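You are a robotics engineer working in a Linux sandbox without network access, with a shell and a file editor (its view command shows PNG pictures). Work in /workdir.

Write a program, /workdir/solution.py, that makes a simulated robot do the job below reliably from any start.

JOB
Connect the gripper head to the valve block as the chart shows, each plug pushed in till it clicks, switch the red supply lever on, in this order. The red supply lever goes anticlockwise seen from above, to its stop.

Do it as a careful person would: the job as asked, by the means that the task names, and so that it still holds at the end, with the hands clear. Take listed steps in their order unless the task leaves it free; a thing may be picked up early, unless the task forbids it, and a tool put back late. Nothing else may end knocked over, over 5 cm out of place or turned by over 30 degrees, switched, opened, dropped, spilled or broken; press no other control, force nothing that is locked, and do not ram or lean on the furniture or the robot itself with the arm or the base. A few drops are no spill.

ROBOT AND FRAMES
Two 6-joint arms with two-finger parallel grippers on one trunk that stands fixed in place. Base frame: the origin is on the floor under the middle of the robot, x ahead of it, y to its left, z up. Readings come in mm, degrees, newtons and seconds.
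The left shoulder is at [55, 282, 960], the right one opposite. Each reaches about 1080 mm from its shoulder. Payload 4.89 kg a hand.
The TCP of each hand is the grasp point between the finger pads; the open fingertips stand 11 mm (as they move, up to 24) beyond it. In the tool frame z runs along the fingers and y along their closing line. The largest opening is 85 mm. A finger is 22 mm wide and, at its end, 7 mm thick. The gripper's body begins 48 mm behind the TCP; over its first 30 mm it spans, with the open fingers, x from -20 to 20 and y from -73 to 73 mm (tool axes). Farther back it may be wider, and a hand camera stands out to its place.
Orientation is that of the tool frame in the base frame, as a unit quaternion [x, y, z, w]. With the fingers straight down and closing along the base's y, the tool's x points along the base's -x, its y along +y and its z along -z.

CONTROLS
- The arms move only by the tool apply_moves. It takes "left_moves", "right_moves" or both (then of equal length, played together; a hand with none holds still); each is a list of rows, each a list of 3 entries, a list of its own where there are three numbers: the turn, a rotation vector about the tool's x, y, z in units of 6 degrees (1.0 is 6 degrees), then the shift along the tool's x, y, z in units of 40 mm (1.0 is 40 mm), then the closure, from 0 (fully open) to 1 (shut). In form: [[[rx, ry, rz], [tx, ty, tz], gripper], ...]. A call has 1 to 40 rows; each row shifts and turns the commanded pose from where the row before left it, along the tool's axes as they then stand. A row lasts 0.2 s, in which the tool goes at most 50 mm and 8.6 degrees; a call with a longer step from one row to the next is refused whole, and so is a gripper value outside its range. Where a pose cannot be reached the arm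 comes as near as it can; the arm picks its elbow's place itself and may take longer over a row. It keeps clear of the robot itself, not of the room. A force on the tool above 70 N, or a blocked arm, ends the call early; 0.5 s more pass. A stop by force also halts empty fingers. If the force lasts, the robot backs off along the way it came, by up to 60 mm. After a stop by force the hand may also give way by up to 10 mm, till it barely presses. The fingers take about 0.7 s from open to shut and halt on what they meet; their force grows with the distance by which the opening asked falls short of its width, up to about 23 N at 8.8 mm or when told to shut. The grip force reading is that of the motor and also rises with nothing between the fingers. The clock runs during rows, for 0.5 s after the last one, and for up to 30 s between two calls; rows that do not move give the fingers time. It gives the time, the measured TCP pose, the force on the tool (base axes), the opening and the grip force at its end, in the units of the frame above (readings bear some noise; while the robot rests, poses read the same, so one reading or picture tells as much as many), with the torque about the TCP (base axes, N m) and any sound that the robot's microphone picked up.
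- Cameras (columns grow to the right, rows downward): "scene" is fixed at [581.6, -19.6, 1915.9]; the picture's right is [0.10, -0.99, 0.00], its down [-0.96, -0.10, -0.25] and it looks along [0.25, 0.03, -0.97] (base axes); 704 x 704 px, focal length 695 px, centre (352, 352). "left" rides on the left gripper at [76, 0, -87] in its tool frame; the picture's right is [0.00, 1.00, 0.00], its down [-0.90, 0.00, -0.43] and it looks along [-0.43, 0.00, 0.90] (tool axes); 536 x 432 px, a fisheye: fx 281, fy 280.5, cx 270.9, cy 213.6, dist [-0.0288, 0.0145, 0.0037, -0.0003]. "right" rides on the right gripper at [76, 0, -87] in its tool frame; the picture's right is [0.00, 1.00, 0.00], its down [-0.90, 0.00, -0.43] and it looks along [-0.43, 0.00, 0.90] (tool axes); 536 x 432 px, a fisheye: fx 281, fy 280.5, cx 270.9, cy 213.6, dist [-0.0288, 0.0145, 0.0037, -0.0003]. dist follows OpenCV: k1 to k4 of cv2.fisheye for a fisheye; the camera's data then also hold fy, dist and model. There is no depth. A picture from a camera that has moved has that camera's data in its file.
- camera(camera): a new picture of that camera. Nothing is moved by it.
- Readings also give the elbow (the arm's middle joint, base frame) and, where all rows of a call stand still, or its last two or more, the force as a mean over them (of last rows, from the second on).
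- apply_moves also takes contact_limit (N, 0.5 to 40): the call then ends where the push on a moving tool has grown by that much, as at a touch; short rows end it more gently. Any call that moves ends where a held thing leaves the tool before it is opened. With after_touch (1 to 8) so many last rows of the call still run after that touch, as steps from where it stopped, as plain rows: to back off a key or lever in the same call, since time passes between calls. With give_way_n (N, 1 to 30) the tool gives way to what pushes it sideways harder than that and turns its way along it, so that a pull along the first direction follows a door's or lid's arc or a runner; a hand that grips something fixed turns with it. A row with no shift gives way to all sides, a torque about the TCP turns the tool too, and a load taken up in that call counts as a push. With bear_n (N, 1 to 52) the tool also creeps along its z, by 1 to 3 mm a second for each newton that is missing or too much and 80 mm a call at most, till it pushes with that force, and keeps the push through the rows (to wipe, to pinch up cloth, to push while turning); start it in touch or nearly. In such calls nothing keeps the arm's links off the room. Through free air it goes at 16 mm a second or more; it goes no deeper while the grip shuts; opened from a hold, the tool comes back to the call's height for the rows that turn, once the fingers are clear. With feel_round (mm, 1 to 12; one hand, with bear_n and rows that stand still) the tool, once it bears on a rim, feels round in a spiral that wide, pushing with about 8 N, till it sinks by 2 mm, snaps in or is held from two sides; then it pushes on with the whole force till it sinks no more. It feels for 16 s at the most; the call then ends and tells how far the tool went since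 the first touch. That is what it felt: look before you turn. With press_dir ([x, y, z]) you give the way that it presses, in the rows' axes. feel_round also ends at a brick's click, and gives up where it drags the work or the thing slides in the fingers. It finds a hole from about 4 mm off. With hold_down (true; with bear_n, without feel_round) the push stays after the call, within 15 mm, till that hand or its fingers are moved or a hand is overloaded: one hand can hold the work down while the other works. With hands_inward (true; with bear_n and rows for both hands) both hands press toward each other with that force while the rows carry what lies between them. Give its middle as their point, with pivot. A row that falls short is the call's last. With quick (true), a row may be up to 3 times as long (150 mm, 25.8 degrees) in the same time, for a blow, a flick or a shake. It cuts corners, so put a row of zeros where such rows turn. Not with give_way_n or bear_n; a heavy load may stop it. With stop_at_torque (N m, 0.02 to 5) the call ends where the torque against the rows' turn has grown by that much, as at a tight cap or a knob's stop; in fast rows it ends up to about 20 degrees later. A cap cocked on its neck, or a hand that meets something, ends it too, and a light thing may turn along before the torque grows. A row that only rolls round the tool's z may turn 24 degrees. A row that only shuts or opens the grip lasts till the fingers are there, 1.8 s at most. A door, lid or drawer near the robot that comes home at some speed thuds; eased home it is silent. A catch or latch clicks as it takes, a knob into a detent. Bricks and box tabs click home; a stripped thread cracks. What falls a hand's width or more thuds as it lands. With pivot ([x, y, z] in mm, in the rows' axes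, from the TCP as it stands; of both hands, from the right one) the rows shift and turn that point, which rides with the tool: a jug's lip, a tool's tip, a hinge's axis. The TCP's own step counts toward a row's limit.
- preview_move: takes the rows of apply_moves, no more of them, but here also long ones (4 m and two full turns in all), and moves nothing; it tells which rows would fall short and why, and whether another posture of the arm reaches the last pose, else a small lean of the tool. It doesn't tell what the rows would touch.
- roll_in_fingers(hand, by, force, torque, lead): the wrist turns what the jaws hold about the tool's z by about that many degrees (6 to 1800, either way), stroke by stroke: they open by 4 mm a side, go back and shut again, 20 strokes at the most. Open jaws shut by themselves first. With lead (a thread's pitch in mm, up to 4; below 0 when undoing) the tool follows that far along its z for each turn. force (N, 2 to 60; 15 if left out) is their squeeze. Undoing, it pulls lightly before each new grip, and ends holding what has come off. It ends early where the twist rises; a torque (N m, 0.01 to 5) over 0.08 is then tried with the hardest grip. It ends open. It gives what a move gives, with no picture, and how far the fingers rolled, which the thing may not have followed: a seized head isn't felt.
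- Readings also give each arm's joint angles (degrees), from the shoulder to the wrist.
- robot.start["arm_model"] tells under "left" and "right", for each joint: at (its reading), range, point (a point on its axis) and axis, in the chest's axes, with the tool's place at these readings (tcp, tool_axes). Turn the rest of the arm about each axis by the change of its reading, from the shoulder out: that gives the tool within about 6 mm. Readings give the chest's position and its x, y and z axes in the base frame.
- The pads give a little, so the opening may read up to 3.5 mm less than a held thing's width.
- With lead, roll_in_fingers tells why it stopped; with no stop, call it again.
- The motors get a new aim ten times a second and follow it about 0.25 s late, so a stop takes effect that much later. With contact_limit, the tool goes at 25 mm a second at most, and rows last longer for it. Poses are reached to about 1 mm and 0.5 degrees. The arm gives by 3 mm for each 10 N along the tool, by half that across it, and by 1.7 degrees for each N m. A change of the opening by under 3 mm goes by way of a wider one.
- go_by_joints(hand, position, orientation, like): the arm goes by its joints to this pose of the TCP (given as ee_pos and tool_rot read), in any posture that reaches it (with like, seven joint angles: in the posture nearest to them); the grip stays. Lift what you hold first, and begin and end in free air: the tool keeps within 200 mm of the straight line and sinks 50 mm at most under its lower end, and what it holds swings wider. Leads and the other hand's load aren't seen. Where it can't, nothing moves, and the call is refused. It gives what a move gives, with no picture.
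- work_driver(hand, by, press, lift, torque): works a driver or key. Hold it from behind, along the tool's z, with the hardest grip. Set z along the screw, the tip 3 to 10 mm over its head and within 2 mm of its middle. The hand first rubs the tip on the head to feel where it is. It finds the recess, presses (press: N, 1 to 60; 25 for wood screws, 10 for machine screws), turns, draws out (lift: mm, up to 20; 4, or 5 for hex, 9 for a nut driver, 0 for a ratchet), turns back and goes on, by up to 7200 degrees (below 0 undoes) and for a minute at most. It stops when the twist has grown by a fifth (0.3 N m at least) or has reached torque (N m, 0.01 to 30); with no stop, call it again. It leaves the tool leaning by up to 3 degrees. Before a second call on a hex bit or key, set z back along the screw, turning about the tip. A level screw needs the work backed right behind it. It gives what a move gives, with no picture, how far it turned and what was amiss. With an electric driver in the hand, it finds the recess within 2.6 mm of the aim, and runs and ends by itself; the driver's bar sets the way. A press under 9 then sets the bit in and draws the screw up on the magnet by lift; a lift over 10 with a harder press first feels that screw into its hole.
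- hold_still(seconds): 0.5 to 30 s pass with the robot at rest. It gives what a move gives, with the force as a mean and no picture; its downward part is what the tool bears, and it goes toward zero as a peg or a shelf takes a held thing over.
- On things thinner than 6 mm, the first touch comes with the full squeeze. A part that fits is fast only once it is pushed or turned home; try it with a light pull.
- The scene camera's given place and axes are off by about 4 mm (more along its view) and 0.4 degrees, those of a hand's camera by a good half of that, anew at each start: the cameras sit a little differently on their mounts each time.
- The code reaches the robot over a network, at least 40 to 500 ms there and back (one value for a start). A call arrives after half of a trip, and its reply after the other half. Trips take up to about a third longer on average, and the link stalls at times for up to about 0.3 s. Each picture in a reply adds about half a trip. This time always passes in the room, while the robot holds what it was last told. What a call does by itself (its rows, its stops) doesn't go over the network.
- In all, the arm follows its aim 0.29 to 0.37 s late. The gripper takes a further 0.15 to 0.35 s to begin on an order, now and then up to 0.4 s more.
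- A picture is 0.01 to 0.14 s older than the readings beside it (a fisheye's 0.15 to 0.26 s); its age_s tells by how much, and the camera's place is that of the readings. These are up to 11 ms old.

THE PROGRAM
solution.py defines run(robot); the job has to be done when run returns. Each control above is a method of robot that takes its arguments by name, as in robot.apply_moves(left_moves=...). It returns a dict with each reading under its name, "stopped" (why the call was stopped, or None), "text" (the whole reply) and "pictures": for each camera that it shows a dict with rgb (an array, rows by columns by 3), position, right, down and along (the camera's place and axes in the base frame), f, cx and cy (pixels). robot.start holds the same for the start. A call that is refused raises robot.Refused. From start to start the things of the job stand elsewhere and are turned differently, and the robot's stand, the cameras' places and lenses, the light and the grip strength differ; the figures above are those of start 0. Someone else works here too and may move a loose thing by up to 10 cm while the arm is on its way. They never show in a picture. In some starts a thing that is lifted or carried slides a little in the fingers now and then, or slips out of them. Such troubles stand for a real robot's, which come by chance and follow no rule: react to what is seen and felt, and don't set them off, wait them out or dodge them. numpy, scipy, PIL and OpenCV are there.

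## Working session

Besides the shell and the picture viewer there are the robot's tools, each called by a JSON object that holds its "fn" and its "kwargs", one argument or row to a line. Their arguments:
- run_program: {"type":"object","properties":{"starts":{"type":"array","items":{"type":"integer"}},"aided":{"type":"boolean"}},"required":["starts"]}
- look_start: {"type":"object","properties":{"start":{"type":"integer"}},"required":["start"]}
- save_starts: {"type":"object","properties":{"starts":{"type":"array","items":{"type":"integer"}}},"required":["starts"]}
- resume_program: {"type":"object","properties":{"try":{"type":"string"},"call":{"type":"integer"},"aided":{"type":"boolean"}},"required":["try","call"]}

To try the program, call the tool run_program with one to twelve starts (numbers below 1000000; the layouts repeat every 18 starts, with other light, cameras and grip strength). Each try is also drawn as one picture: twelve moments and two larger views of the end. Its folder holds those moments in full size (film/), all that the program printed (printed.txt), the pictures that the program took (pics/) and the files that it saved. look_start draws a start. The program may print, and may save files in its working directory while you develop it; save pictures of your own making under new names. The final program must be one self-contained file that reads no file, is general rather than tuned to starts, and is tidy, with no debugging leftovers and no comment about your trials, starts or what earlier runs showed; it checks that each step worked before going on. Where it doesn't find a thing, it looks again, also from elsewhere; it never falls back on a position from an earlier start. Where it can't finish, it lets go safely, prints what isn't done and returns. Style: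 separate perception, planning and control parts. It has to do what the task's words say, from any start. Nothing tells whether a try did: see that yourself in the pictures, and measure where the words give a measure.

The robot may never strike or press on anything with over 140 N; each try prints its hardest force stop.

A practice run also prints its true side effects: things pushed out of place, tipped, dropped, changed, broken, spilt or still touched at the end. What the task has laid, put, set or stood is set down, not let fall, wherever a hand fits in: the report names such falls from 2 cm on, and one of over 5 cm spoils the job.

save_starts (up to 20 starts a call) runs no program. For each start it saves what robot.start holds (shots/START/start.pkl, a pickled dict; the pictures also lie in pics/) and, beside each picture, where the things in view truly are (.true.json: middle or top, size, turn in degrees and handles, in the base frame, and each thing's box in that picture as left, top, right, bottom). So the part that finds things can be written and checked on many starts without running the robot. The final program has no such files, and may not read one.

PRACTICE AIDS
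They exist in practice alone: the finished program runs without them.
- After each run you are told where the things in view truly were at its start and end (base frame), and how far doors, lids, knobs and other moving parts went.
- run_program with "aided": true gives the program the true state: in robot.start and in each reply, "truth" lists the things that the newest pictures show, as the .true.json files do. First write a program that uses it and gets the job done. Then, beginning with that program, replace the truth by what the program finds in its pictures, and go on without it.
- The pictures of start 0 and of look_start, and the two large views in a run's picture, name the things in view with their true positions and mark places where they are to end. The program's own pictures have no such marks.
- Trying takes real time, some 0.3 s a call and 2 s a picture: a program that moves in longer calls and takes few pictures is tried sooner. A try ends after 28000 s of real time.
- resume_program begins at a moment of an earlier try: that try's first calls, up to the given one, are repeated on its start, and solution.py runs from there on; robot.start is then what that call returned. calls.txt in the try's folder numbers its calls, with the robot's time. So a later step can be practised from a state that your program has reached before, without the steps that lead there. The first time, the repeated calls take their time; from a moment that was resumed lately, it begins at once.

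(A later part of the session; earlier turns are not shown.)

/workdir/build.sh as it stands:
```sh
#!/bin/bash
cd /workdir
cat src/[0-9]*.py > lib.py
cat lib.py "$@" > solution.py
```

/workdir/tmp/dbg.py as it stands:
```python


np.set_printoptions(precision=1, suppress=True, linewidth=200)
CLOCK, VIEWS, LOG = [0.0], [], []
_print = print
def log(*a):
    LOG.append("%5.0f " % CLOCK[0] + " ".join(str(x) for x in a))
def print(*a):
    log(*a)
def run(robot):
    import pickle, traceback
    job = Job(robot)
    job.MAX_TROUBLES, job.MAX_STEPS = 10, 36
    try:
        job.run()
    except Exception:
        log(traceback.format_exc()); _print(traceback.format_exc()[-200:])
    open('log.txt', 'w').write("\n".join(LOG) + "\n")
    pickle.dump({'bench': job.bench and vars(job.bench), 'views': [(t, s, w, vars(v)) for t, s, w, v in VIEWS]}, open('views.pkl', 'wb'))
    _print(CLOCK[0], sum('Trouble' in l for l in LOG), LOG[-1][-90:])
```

```bash
cd /workdir && cat src/20_perception.py src/21_ports.py src/22_leads.py src/23_trace.py
```

```text
# ======================================================================================
# Perception
# ======================================================================================

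def ramp(values, low, high):
    return np.clip((values - low) / (high - low), 0.0, 1.0).astype(np.float32)


class Colours:
    """Soft masks of the job's colours in a view, free of the picture's colour cast."""

    TABLE_TINT = np.array([0.06, -0.11])

    def __init__(self, view):
        smooth = cv2.GaussianBlur(view.rgb.astype(np.float32), (0, 0), 0.6)
        log = np.log(smooth + 8.0)
        tint = np.stack([log[..., 0] - log[..., 1], log[..., 2] - log[..., 1]], axis=-1)
        self.light = log.mean(axis=-1)
        table = self.TABLE_TINT
        for reach in (0.16, 0.08):
            near = np.linalg.norm(tint - table, axis=-1) < reach
            if near.sum() > 500:
                bright = near & (self.light >= np.percentile(self.light[near], 70))
                table = np.median(tint[bright], axis=0)
        red, blue = np.moveaxis(tint - table, -1, 0).astype(np.float32)
        self.blueness = blue - red
        self.greenness = -red - np.maximum(blue + 0.2, 0.0)
        self.body = {AIR: ramp(blue + 0.5 * red, 0.2, 0.4) * ramp(-red, 0.0, 0.08), SENSOR: ramp(np.minimum(-red, -blue), 0.08, 0.25)}
        self.layers = np.dstack([self.light, red, blue])
        self.red = ramp(red, 0.35, 0.55) * ramp(blue, -0.4, -0.25)
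        self.yellow = ramp(-blue, 0.25, 0.45) * ramp(red, -0.05, 0.05)


def landmark_points():
    """Points on top of the fixture: yellow ones, red ones, and ones that are neither."""
    yellow = grid([9, 14, 20, 25, 30], np.linspace(-209, -11, 23), [BAR_Z]).reshape(-1, 3)
    red = grid([27, 30, 33], np.linspace(11, 63, 10), [115]).reshape(-1, 3)
    plain = np.vstack([grid([12, 20], np.linspace(80, 205, 12), [BAR_Z]).reshape(-1, 3),
                       grid([39], np.r_[-170:-49:10], [BAR_Z]).reshape(-1, 3),
                       grid([12, 20, 28], [-232, 10], [BAR_Z]).reshape(-1, 3),
                       grid([30], [-2, 2, 72, 76], [115]).reshape(-1, 3)])
    return yellow, red, plain


def bench_score(sights, bench):
    """How well the yellow bar and the red lever fit the (view, yellow, red) sights."""
    bar, lever, plain = (bench.world(points)[None] for points in landmark_points())
    scores = [view.sample(yellow, bar).mean() + 0.6 * view.sample(red, lever).mean()
              - 0.6 * np.maximum(view.sample(yellow, plain[:, :-4]), 0).mean()
              - 0.2 * view.sample(red, plain[:, -4:]).mean() for view, yellow, red in sights]
    return float(np.mean(scores))


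def find_bench(views, guess=None):
    """Rough place of the two blocks, or None.  Views from several sides fix the height."""
    colours = [Colours(view) for view in views]

    def sights(blur):
        return [(view, cv2.GaussianBlur(c.yellow, (0, 0), blur), cv2.GaussianBlur(c.red, (0, 0), blur))
                for view, c in zip(views, colours)]

    def posed(x):
        return Bench(np.array(x[:3]), x[3])

    coarse, fine = sights(2.0), sights(0.8)
    guesses = [(0.0, (*guess.origin, guess.yaw))] if guess else []
    for view, c in zip(views, [] if guess else colours):
        count, _, stats, centres = cv2.connectedComponentsWithStats((c.red > 0.5).astype(np.uint8))
        blobs = [k for k in np.argsort(-stats[:, cv2.CC_STAT_AREA]) if k and stats[k, cv2.CC_STAT_AREA] > 25]
        for k, z, yaw in itertools.product(blobs[:2], range(550, 951, 40), range(-80, 81, 5)):
            lever = view.at_height(centres[k], z + LEVER_PIVOT[2])
            x = np.r_[lever - turned(yaw) @ (LEVER_PIVOT - [0, 14, 0]), yaw]
            guesses.append((bench_score(coarse, posed(x)), tuple(x)))
    if not guesses:
        return None
    best = np.array(max(guesses)[1])
    along = (best[:3] - views[0].position) / np.linalg.norm(best[:3] - views[0].position)
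    steps = np.array([[0, 0, 0, 0], [5, 0, 0, 0], [0, 5, 0, 0], [*(25 * along), 0], [0, 0, 0, 2]])
    for stage in (coarse, fine):
        fit = minimize(lambda x: -bench_score(stage, posed(x)), best, method="Nelder-Mead",
                       options={"initial_simplex": best + steps, "xatol": 0.3, "fatol": 1e-3})
        best = fit.x
    return posed(best) if -fit.fun > 0.6 else None


def lever_angle(view, bench):
    """Where the red handle points, in the bench frame, or None where it isn't seen."""
    angles = np.arange(-130.0, 60.0)
    handle = grid(np.arange(16.0, 43.0, 2.0), [-4.0, 0.0, 4.0], [6.0]).reshape(-1, 3)
    points = np.array([LEVER_PIVOT + handle @ turned(angle).T for angle in angles])
    cover = view.sample(Colours(view).red, bench.world(points)).mean(axis=1)
    return angles[cover > 0.9 * cover.max()].mean() if cover.max() > 0.6 else None


def face_patch(view, image, bench, name, half, step=0.25):
    """The image around a port as seen from straight ahead, with the points that it shows."""
    span = np.arange(-half, half + step / 2, step)
    points = bench.world(grid([0.0], PORT_Y[name] + span, PORT_Z + span)[0])
    return view.sample(image, points), points


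def find_holes(view, colours, bench, search, names=PORT_Y):
    """Pixels of the empty ports' holes, by port name."""
    holes = {}
    for name in names:
        sight = bench.local(view.position) - [0.0, PORT_Y[name], PORT_Z]
        if -sight[0] < 0.66 * np.linalg.norm(sight):
            continue
        air = PORT_KIND[name] == AIR
        reach = 7.0 if search < 5 else 10.0
        span = np.arange(-reach, reach + 0.1, 0.25)
        radius = np.hypot(*np.meshgrid(span, span))
        ring = cv2.GaussianBlur(((radius > (3.8 if air else 4.6)) & (radius < 8.5)).astype(np.float32), (0, 0), 4)
        patch, points = face_patch(view, colours.blueness if air else colours.greenness, bench, name, reach + search)
        if air or search >= 5:
            patch = np.maximum(patch, 0.0)
        match = cv2.matchTemplate(patch, ring, cv2.TM_CCOEFF_NORMED, mask=(radius <= reach).astype(np.float32))
        match = np.nan_to_num(match, nan=0.0, posinf=0.0, neginf=0.0)
        row, column = np.unravel_index(match.argmax(), match.shape)
        inside = 0 < row < len(match) - 1 and 0 < column < len(match) - 1
        if inside and match[row, column] > 0.7 and patch.max() > (0.35 if air else 0.1):
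            holes[name] = view.project(points[row + len(span) // 2, column + len(span) // 2])
    return holes


def calibrate(bench, views):
    """Fits the bench and the hand cameras' mounts to the ports in (side, view) pairs.

    Returns the bench and the mount error for each side, or None where too few ports agree.
    """
    colours = [Colours(view) for _, view in views]
    x = np.r_[bench.origin, bench.yaw, np.zeros(12)]

    def unpack(x):
        return Bench(x[:3], x[3]), {"left": x[4:10], "right": x[10:16]}

    def misses(x, holes):
        bench, mounts = unpack(x)
        return np.vstack([view.remounted(mounts[side]).project([bench.port(n) for n in found]) - list(found.values())
                          for (side, view), found in zip(views, holes) if found])

    prior = 0.25 / np.tile([1.5, 1.5, 4.0, 0.25, 0.25, 0.25], 2)
    for search, scale in ((15.0, 2.0), (12.0, 1.5), (6.0, 0.7), (2.5, 0.3)):
        bench, mounts = unpack(x)
        holes = [find_holes(view.remounted(mounts[side]), c, bench, search) for (side, view), c in zip(views, colours)]
        if sum(len(found) for found in holes) < 8:
            return None
        x = least_squares(lambda x: np.r_[misses(x, holes).ravel(), prior * x[4:]], x, loss="soft_l1", f_scale=scale).x
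    errors = np.linalg.norm(misses(x, holes), axis=1)
    print("calibration", len(errors), [len(h) for h in holes], np.percentile(errors, [50, 90]).round(2), x.round(2))  #DBG
    return unpack(x) if np.sum(errors < 1.0) >= 4 * len(views) else None


@dataclass(eq=False)
class Plug:
    """A plug lying on the table: its middle and heading in the bench frame."""
    kind: str
    centre: np.ndarray
    yaw: float
    misfit: float = 0.0
    since: int = 0
    seen: int = 0

    def along(self, offset):
        return self.centre + offset * heading(self.yaw)

    def matches(self, other):
        return self.kind == other.kind and np.linalg.norm(self.centre - other.centre) < 12.0


def clear_of_hand(view, points, opening):
    """Whether a hand camera sees these points past its own fingers."""
    rays = (points - view.position) @ view.axes @ CAMERA_AXES_IN_TOOL.T
    steps = (FINGER_HALF_WIDTH + 2.0 - CAMERA_IN_TOOL[0]) / np.minimum(rays[..., 0], -1e-6)
    y, z = np.abs(steps * rays[..., 1]), CAMERA_IN_TOOL[2] + steps * rays[..., 2]
    tip = FINGER_REACH + 4.0 - 11.0 * (opening / FULL_OPENING) ** 2
    finger = (z < tip) & (y > 0.36 * opening) & (y < opening / 2 + 14.0 + 1.1 * np.maximum(tip - 20.0 - z, 0.0))
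    return ~finger & (z > -35.0)


def plug_outline(points, eye, kind, blur):
    """Soft masks of a plug's coloured parts and of all of it, as seen from an eye at points in its own frame."""
    rays = points - eye
    lean, skew = rays[:, 0] / rays[:, 2], rays[:, 1] / rays[:, 2]
    along, across = eye[0] - eye[2] * lean, eye[1] - eye[2] * skew
    stretch = np.sqrt(1.0 + skew ** 2)
    miss = np.abs(across) / stretch
    nearest = along - lean * across * skew / stretch ** 2
    end_blur = blur * np.sqrt(1.0 + (lean / stretch) ** 2)

    def soft(inside):
        return 0.5 + 0.5 * np.tanh(inside)

    def cylinder(rear, front, radius):
        chord = lean * np.sqrt(np.maximum(radius ** 2 - miss ** 2, 0.0)) / stretch
        ends = soft((nearest + np.abs(chord) - rear) / end_blur) * soft((front - nearest + np.abs(chord)) / end_blur)
        return soft((radius - miss) / blur) * ends, soft((BODY_FRONT - nearest - chord) / end_blur)

    barrel, on_body = cylinder(BODY_REAR, COLLAR_FRONT, PLUG_RADIUS)
    relief = cylinder(PLUG_TAIL, BODY_REAR, RELIEF_RADIUS)[0]
    pin = cylinder(COLLAR_FRONT, PLUG_TIP, PIN_RADIUS[kind])[0]
    coloured = np.maximum(barrel * on_body, relief * (1.0 - barrel * (1.0 - on_body)))
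    return coloured, np.maximum(np.maximum(barrel, relief), pin)


def mismatch(seen, expected):
    return np.sum((seen - expected) ** 2) / (np.sum(seen ** 2) + np.sum(expected ** 2) + 1e-6)


class TopView:
    """A hand camera's picture laid out flat at one height, on a grid of bench points."""

    def __init__(self, view, bench, middle, half, step, opening=FULL_OPENING, boxes=FIXED_BOXES, z=PLUG_RADIUS):
        self.step, self.z = step, z
        self.corner = np.asarray(middle[:2], float) - half
        span = np.arange(0.0, 2 * half + step / 2, step)
        self.points = grid(self.corner[0] + span, self.corner[1] + span, [z])[:, :, 0]
        self.eye = bench.local(view.position)
        world = bench.world(self.points)
        colours = Colours(view)
        rows, columns = np.indices(colours.light.shape)
        lit = (np.hypot(columns - view.centre[0], rows - view.centre[1]) < 0.98 * view.focal[0]).astype(np.float32)
        self.seen = (view.sample(lit, world) > 0.99) & clear_of_hand(view, world, opening) & ~hidden_by(boxes, self.eye, self.points)
        self.body = {kind: view.sample(mask, world) * self.seen for kind, mask in colours.body.items()}
        layers = view.sample(colours.layers, world)
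        self.contrast = (layers - self._ground(layers)) * self.seen[..., None]
        self.thing = ramp(np.linalg.norm(self.contrast * [1.0, 1.5, 1.5], axis=-1), 0.07, 0.2)

    def _ground(self, layers):
        """The colours of the surface under the leads."""
        skip = max(int(round(3.0 / self.step)), 1)
        nearest = ndimage.distance_transform_edt(~self.seen[::skip, ::skip], return_distances=False, return_indices=True)
        coarse = np.clip((layers[::skip, ::skip][tuple(nearest)] - [3.0, 0, 0]) * 90 + [0, 128, 128], 0, 255)
        ground = (cv2.medianBlur(coarse.round().astype(np.uint8), 15).astype(np.float32) - [0, 128, 128]) / 90 + [3.0, 0, 0]
        return cv2.resize(ground.astype(np.float32), None, fx=skip, fy=skip)[:layers.shape[0], :layers.shape[1]]

    def at(self, image, points):
        cells = np.moveaxis((np.asarray(points)[..., :2] - self.corner) / self.step, -1, 0)
        return ndimage.map_coordinates(image.astype(np.float32, copy=False), cells, order=1)

    def apparent(self, point):
        """Where a point at another height shows in this view."""
        return self.eye + (point - self.eye) * (self.z - self.eye[2]) / (point[2] - self.eye[2])

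    def fit_plug(self, kind, spot, yaws=range(0, 360, 20)):
        """The plug whose coloured body shows at this spot."""
        distance = np.linalg.norm(spot - self.eye)
        near = self.seen & (np.linalg.norm(self.points - spot, axis=-1) < 36.0)
        points, body, thing = self.points[near], self.body[kind][near], self.thing[near]
        blur = 0.6 + distance / 350.0

        def outline(pose):
            middle, axes = np.r_[pose[:2], self.z], turned(pose[2])
            return plug_outline((points - middle) @ axes, (self.eye - middle) @ axes, kind, blur)

        def misses(pose):
            coloured, whole = outline(pose)
            return np.r_[body - coloured, 0.7 * whole * (1.0 - thing), 0.25 * (1.0 - whole) * thing]

        lean = (spot - self.eye) / (spot - self.eye)[2]
        guesses = [np.r_[spot[:2] + (6.0 + 2.0 * lean @ heading(yaw)) * heading(yaw)[:2], yaw] for yaw in yaws]
        guesses.sort(key=lambda pose: np.sum(misses(pose) ** 2))
        starts = guesses[:1] + [g for g in guesses if abs(wrap(g[2] - guesses[0][2])) > 100][:1]
        fit = min((least_squares(misses, g, x_scale=[1, 1, 4], max_nfev=12) for g in starts), key=lambda f: f.cost)
        coloured = outline(fit.x)[0]
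        body = body * (np.linalg.norm(points[:, :2] - fit.x[:2] + 4.0 * heading(fit.x[2])[:2], axis=1) < 19.0)
        misfit = mismatch(body, coloured) if np.sum(coloured) * self.step ** 2 > 150.0 else 1.0
        return Plug(kind, np.r_[fit.x[:2], self.z], wrap(fit.x[2]), misfit)

    def plugs(self, kinds=(AIR, SENSOR)):
        found = []
        for kind in kinds:
            blob = cv2.GaussianBlur(self.body[kind], (0, 0), 3.5 / self.step)
            peaks = (blob > 0.55) & (blob == ndimage.maximum_filter(blob, int(13 / self.step)))
            for spot in self.points[peaks & (edge_distance(self.points) > -60.0)]:
                found.append(self.fit_plug(kind, spot))
        found.sort(key=lambda plug: plug.misfit)
        return [plug for k, plug in enumerate(found) if plug.misfit < 0.2 and not any(plug.matches(p) for p in found[:k])]


class Table:
    """What is known to lie on the table, pieced together from top views."""

    STEP = 2.0

    def __init__(self):
        self.corner = TABLE_LOW - 60.0
        self.points = grid(*(np.arange(low - 60.0, high + 60.0, self.STEP) for low, high in zip(TABLE_LOW, TABLE_HIGH)), [PLUG_RADIUS])[:, :, 0]
        self.clutter = np.full(self.points.shape[:2], 0.06, np.float32)
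        self.plugs = []
        self.clock = self.disturbed = 0

    def disturb(self):
        self.disturbed = self.clock

    def fresh(self):
        """The plugs that were seen since a lead was last moved."""
        return [plug for plug in self.plugs if plug.seen > self.disturbed]

    def update(self, top):
        """Takes in a view.  A plug keeps the time since which it has lain as it does."""
        self.clock += 1
        margin = ndimage.distance_transform_edt(np.pad(top.seen, 1))[1:-1, 1:-1] * top.step
        margin *= np.linalg.norm(top.points - top.eye, axis=-1) < 1.6 * top.eye[2]
        shown = top.at(margin, self.points) > 3.0
        self.clutter[shown] = top.at(top.thing, self.points[shown])
        found = [plug for plug in top.plugs() if top.at(margin, [plug.along(-6.0)])[0] > 3.0]
        for plug in found:
            plug.since = min((old.since for old in self.plugs if old.matches(plug)), default=self.clock)
            plug.seen = self.clock
        self.plugs = found + [old for old in self.plugs if top.at(margin, [old.centre])[0] < 15.0
                              and not any(old.matches(plug) for plug in found)]
        return found

    def clutter_at(self, points, blur=0.0):
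        clutter = cv2.GaussianBlur(self.clutter, (0, 0), blur / self.STEP) if blur else self.clutter
        cells = np.moveaxis((points[..., :2] - self.corner) / self.STEP, -1, 0)
        return ndimage.map_coordinates(clutter, cells, order=1)

    def crowding(self, plug):
        """How much of the ground beside and ahead of a plug's pin is taken up by other things."""
        around = grid(np.arange(12.0, 47.0, 2.0), np.arange(-20.0, 21.0, 2.0), [0.0]).reshape(-1, 3)
        around = around[(around[:, 0] > PLUG_TIP + 8.0) | (np.abs(around[:, 1]) > 11.0)]
        return self.clutter_at(plug.centre + around @ turned(plug.yaw).T).mean()


@dataclass
class Seat:
    """How a plug sits in the fingers, against how it was expected to."""
    shift: np.ndarray
    pitch: float
    doubt: float


def seat_in_hand(view, kind, middle, axes, with_pin):
    """Fits the held plug about its expected middle and axes, or gives None.

    The coloured body gives the shift.  The pitch needs the pin, with the table or air lines behind it.
    """
    colours = Colours(view)
    eye = (view.position - middle) @ axes
    onward = np.array([eye[2], 0.0, -eye[0]]) / np.hypot(eye[0], eye[2])
    tip = PLUG_TIP * onward[0] + 3.0
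    ahead, across = grid(np.arange(-27.0, tip + 11.0, 0.5), np.arange(-8.5, 8.6, 0.5)).reshape(-1, 2).T
    points = np.outer(ahead, onward) + np.outer(across, [0.0, 1.0, 0.0])

    def sample(image):
        return view.sample(image, (points @ axes.T + middle)[None])[0]

    body, layers = sample(colours.body[kind]) * (ahead < 12.0), sample(colours.layers)

    def outline(pose):
        shift, turn = np.r_[pose[:2], 0.0], Rotation.from_euler("y", -pose[2], degrees=True).as_matrix()
        return plug_outline((points - shift) @ turn, (eye - shift) @ turn, kind, 0.7)

    def best(misses, guesses):
        return min((least_squares(misses, guess, x_scale=[1, 1, 3], max_nfev=15) for guess in guesses), key=lambda fit: fit.cost).x

    pose = best(lambda pose: np.r_[body - outline(pose)[0], 0.5 * pose[0], pose[1], 10.0 * pose[2]], [np.zeros(3)])
    doubt = 0.0
    if with_pin:
        gap = (np.abs(across - pose[1]) < 5.0) & (ahead > 0.0)
        blue = ramp(colours.blueness, 0.4, 0.6)
        line, halo = (sample(mask) * (ahead > pose[0] + 10.0) for mask in (blue, cv2.dilate(blue, np.ones((5, 5)))))
        bare = gap & (ahead > tip) & (halo < 0.1)
        ground = np.median(layers[bare & (layers[:, 0] >= np.median(layers[bare, 0]))], axis=0) if bare.any() else np.zeros(3)
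        thing = ramp(np.linalg.norm((layers - ground) * [1.0, 1.5, 1.5], axis=-1), 0.1, 0.27) * (1.0 - line)
        weight = (1.0 - halo + line)[gap]

        def misses(pose):
            coloured, whole = outline(pose)
            return np.r_[body - coloured, 1.5 * weight * (thing - whole)[gap], 0.5 * pose[0], 0.1 * pose[2]]

        pose = best(misses, [pose + [0.0, 0.0, pitch] for pitch in (-8.0, 8.0)])
        doubt = np.mean((weight * (thing - outline(pose)[1])[gap]) ** 2)
    if mismatch(body, outline(pose)[0]) > 0.3:
        return None
    return Seat(np.r_[pose[:2], 0.0], pose[2], doubt)


def trace(top, plug, ends=(), length=LEAD_LENGTH + 30.0, over_edge=False):
    """Follows a plug's cable by a beam search over smooth curves.

    Returns the likeliest course as far as it is in plain sight and, for each (point, yaw)
    in ends, how well the cable can be followed into it, from 0 to 1.  With over_edge,
    the cable is free to end by leaving the table.
    """
    light, red, blue = np.moveaxis(top.contrast, -1, 0)
    signal = (blue - red) / 0.22 if plug.kind == AIR else -light / 0.1 - np.maximum(blue - red - 0.15, 0.0) / 0.1
    signal, seen = signal.astype(np.float32), top.seen.astype(np.float32)
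    stride, bends = 4.0, np.array([-17.0, -9.0, -3.5, 0.0, 3.5, 9.0, 17.0])
    beams = np.array([[*(plug.along(PLUG_TAIL) + side * heading(plug.yaw + 90.0))[:2], plug.yaw + 180.0, 0.0]
                      for side in (-1.5, 0.0, 1.5)])
    courses = beams[:, None, :2]
    quality = np.zeros(len(ends))
    for count in range(1, int(length / stride)):
        parents = np.repeat(np.arange(len(beams)), len(bends))
        bend = np.tile(bends, len(beams))
        yaw = beams[parents, 2] + bend
        ahead = np.column_stack([np.cos(np.radians(yaw)), np.sin(np.radians(yaw))])
        spots, across = beams[parents, :2] + stride * ahead, ahead[:, ::-1] * [-4.5, 4.5]
        middle = top.at(signal, spots)
        flank = np.maximum(np.minimum(top.at(signal, spots + across), top.at(signal, spots - across)), 0.0)
        reward = np.where(top.at(seen, spots) > 0.9, np.clip(middle - 0.7 * flank, 0.0, 1.0), 0.35)
        reward[over_edge & (edge_distance(spots) < 5.0)] = 0.9
        scores = beams[parents, 3] + reward - (bend / 22.0) ** 2
        order = np.argsort(-scores)
        cells = np.round(np.column_stack([spots / 2.0, yaw / 12.0])[order]).astype(np.int64) @ [1 << 32, 1 << 16, 1]
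        keep = order[np.sort(np.unique(cells, return_index=True)[1])[:500]]
        beams = np.column_stack([spots, yaw, scores])[keep]
        courses = np.concatenate([courses[parents[keep]], beams[:, None, :2]], axis=1)
        for k, (point, end_yaw) in enumerate(ends if count * stride > 0.55 * LEAD_LENGTH else ()):
            there = (np.linalg.norm(beams[:, :2] - point[:2], axis=1) < 6.0) & (np.abs(wrap(beams[:, 2] - end_yaw)) < 40.0)
            if there.any():
                quality[k] = max(quality[k], beams[there, 3].max() / count)
    lost = ndimage.binary_erosion(top.at(signal, courses[0]) < 0.3, np.ones(5))
    return courses[0][:np.argmax(np.r_[lost, True])], quality


def glyph_of(ink):
    """A character's ink, cut out and brought to a standard size."""
    labels = ndimage.label(ink > 0.5)[0]
    inner = labels[len(labels) // 4:-len(labels) // 4]
    if not inner.any():
        return np.zeros(16 * 16)
    stroke = labels == np.bincount(inner[inner > 0]).argmax()
    rows, columns = np.nonzero(stroke)
    ink = ink * ndimage.binary_dilation(stroke, iterations=3)
    height, middle = np.ptp(rows) + 1.0, (columns.min() + columns.max()) / 2.0
    width = max(np.ptp(columns) + 1.0, 0.6 * height)
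    cut = cv2.getRectSubPix(ink.astype(np.float32), (int(width * 1.2), int(height * 1.2)), (middle, (rows.min() + rows.max()) / 2.0))
    glyph = cv2.GaussianBlur(cv2.resize(cut, (16, 16), interpolation=cv2.INTER_AREA), (0, 0), 0.7).ravel()
    return (glyph - glyph.mean()) / (np.linalg.norm(glyph - glyph.mean()) + 1e-9)


def read_column(cells, kinds, names):
    """The names on a column of tiles, or None where they are in doubt."""
    def sample(name):
        font = cv2.FONT_HERSHEY_COMPLEX if name == "1" else cv2.FONT_HERSHEY_SIMPLEX
        return glyph_of(cv2.putText(np.zeros((96, 96), np.uint8), name, (18, 72), font, 2.2, 255, 8, cv2.LINE_AA) / 255.0)

    samples = np.array([sample(name) for name in names])
    glyphs = np.array([glyph_of(ramp(cell, np.percentile(cell, 15), np.percentile(cell, 97))) for cell in cells])
    likeness = glyphs @ samples.T - [[kind != PORT_KIND[name] for name in names] for kind in kinds]
    rows, columns = linear_sum_assignment(-likeness)
    log(likeness[rows, columns].round(2), min(likeness[a, columns[a]] + likeness[b, columns[b]] - likeness[a, columns[b]] - likeness[b, columns[a]] for a, b in itertools.combinations(rows, 2)))  #DBG
    return [names[k] for k in columns] if likeness[rows, columns].min() > 0.55 else None


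def read_chart(view, bench):
    """The chart's (valve port, head port) pairs, or None where it can't be read in this view."""
    down, right = grid(np.arange(260.0, -20.0, -0.5), np.arange(260.0, -260.0, -0.5)).transpose(2, 0, 1)
    slope = np.array([np.sin(np.radians(CHART_LEAN)), 0.0, np.cos(np.radians(CHART_LEAN))])
    points = bench.world(CHART_FOOT + down[..., None] * slope + right[..., None] * [0.0, 1.0, 0.0])
    light, red, blue = np.moveaxis(view.sample(Colours(view).layers, points), -1, 0)
    paper_red, paper_blue = np.median(red[140:420, 400:640]), np.median(blue[140:420, 400:640])
    coloured = (red < paper_red - 0.16) & (light > 0)
    boxes = []
    for (across,) in ndimage.find_objects(ndimage.label(ndimage.grey_closing(coloured.mean(axis=0), 61) > 0.35)[0]):
        filled = ndimage.label(ndimage.binary_closing(coloured[:, across].mean(axis=1) > 0.3, iterations=14))[0]
        if 50 < across.stop - across.start < 130 and filled.any():
            rows = np.flatnonzero(filled == np.bincount(filled[filled > 0]).argmax())
            boxes.append((across.start, rows[0], across.stop - across.start, len(rows)))
    if len(boxes) != 2 or abs(boxes[0][3] - boxes[1][3]) > 25 or boxes[0][3] < 200:
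        return None
    columns, middles = [], []
    for (left, top, width, height), names in zip(boxes, (VALVE_PORTS, HEAD_PORTS)):
        pitch = height / len(names)
        cuts = [np.s_[int(top + (k + 0.08) * pitch):int(top + (k + 0.92) * pitch), left + width // 6:left + width - width // 6]
                for k in range(len(names))]
        kinds = [AIR if np.percentile(blue[cut], 70) > paper_blue + 0.12 else SENSOR for cut in cuts]
        columns.append(read_column([np.exp(light[cut]) for cut in cuts], kinds, names))
        middles.append(top + (np.arange(len(names)) + 0.5) * pitch)
    if None in columns:
        return None
    across = np.linspace(boxes[0][0] + boxes[0][2], boxes[1][0], 60)
    darkest = ndimage.minimum_filter1d(light, 13, axis=0)
    lines = [[ndimage.map_coordinates(darkest, [np.linspace(a, b, 60), across], order=1).mean() for b in middles[1]] for a in middles[0]]
    pairs = [(columns[0][a], columns[1][b]) for a, b in zip(*linear_sum_assignment(lines))]
    return pairs if all(PORT_KIND[a] == PORT_KIND[b] for a, b in pairs) else None
```

```bash
cd /workdir && cat tmp/sum.sh tmp/lg.sh tmp/vv.py; ls runs; ls runs/017*/ | head -30
```

```text
#!/bin/bash
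# sum.sh run : compact one line per insertion + all anomalies
python3 - "$@" <<'P'
import re,sys,glob
for f in sorted(sum((glob.glob(f'/workdir/runs/{p}*/log.txt') for p in sys.argv[1:]),[])):
    print('==',f.split('/')[-2]); cur=''
    for l in open(f):
        l=re.sub(r'np.float\d+|array','',l); l=re.sub(r' +',' ',l).strip()
        t=l.split(' ')[0]
        m=re.search(r'(LEAD|END) (\w) (\w)\w+ \[ ?(\S+) (\S+).*tilt (\d+) twist (\S+) cost (\S+)',l)
        if m:
            if cur: print(cur)
            cur=f'{t} {m[1][0]}{m[2]}{m[3]} ({float(m[4]):.0f},{float(m[5]):.0f}) t{m[6]} c{m[8]}'; continue
        m=re.search(r'gauge \(\(\[ ?(\S+) ?, (\S+) ?\]\), \((\S+)\), \(?([\d.]+)',l)
        if m: cur+=f' G({float(m[1]):.1f},{float(m[2]):.1f},p{m[3]}'+(f',d{m[4]})' if float(m[4])>.025 else ')'); continue
        m=re.search(r'laid \[ ?(\S+) (\S+).*?\] (.*)',l)
        if m: cur+=' lay'+re.sub(r'[() ]|, 0\. ?\]|\.\d?(?=[, ])|\[','',m[3].replace(') ','/')); continue
        m=re.search(r'crowding (\S+)',l)
        if m: cur+=f' cr{m[1]}'*(float(m[1])>.03); continue
        if 'further' in l: cur+=' +'; continue
        m=re.search(r'probe (\S+) (\S+) tip \[ ?(\S+) (\S+) (\S+?) ?\] \[ ?(\S+)',l)
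        if m: cur+=f' [{m[3]} {m[4]} {m[5]}]'; continue
        m=re.search(r'pushed depth (\S+) \[ ?(\S+)',l)
        if m: cur+=f' P{m[1]}/{m[2]}'+('' if 'snap' in l else ' NOSNAP'); continue
        if re.search(r'Trouble|DRAG|shoved|seen|Traceback|Error|Not done|ended early|gauge None|pinched',l) or ('STOP' in l and 'touch' not in l and 'contact' not in l and 'changed by as' not in l):
            if cur: print(cur); cur=''
            print('  *',l[:150])
    if cur: print(cur)
P
#!/bin/bash
# lg.sh run from to
awk -v a=$2 -v b=$3 '$1>=a && $1<=b' /workdir/runs/$1/log.txt | grep -v "edge \|candidate.*False.* -\?0.0[0-9]$" | sed 's/np.float64//g; s/array//g; s/  */ /g' | cut -c1-150
# vv.py cols scale run:t ...  (crop to the fingers)
from data import *
a=sys.argv[1:]; cols=int(a[0]); sc=float(a[1]); ims=[]; C={}
full='f' in a
for x in a[2:]:
    if x=='f': continue
    r,t=x.split(':')
    if r not in C: C[r]=views(r)
    t,s,w,v=near(C[r][1],float(t)); im=np.ascontiguousarray(v.rgb[::-1,::-1])
    if not full: im=im[100:260,205:325]
    im=cv2.resize(im,None,fx=sc,fy=sc,interpolation=cv2.INTER_CUBIC if sc>1 else cv2.INTER_AREA)
    cv2.putText(im,'%s %.0f %s'%(r.split('t')[-1],t,s[0]),(4,16),0,.55,(255,255,0),2); ims.append(im)
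save(tile(ims,cols))
002_start0
003_start0
004_start0
005_start0
006_start1
006_start10
006_start13
006_start16
006_start2
006_start7
007_start0
007_start10
007_start13
007_start2
008_start0
008_start1
008_start10
008_start16
008_start2
008_start7
009_start16
009_start3
013_start11
013_start4
013_start5
013_start6
013_start8
013_start9
014_start4
015_start4
016_start4
017_start12
017_start13
017_start14
017_start15
017_start17
017_start4
017_start6
runs/017_start12/:
calls.txt
film
film.png
log.txt
pics
printed.txt
solution.py
views.pkl

runs/017_start13/:
calls.txt
film
film.png
log.txt
pics
printed.txt
solution.py
views.pkl

runs/017_start14/:
calls.txt
film
film.png
log.txt
pics
printed.txt
solution.py
views.pkl
```

```bash
cd /workdir && sed -i 's/job.MAX_TROUBLES, job.MAX_STEPS = 10, 36/job.MAX_TROUBLES, job.MAX_STEPS = 16, 50/' tmp/dbg.py && ./build.sh tmp/dbg.py && python3 -c "import solution"
```

```text
(no output)
```

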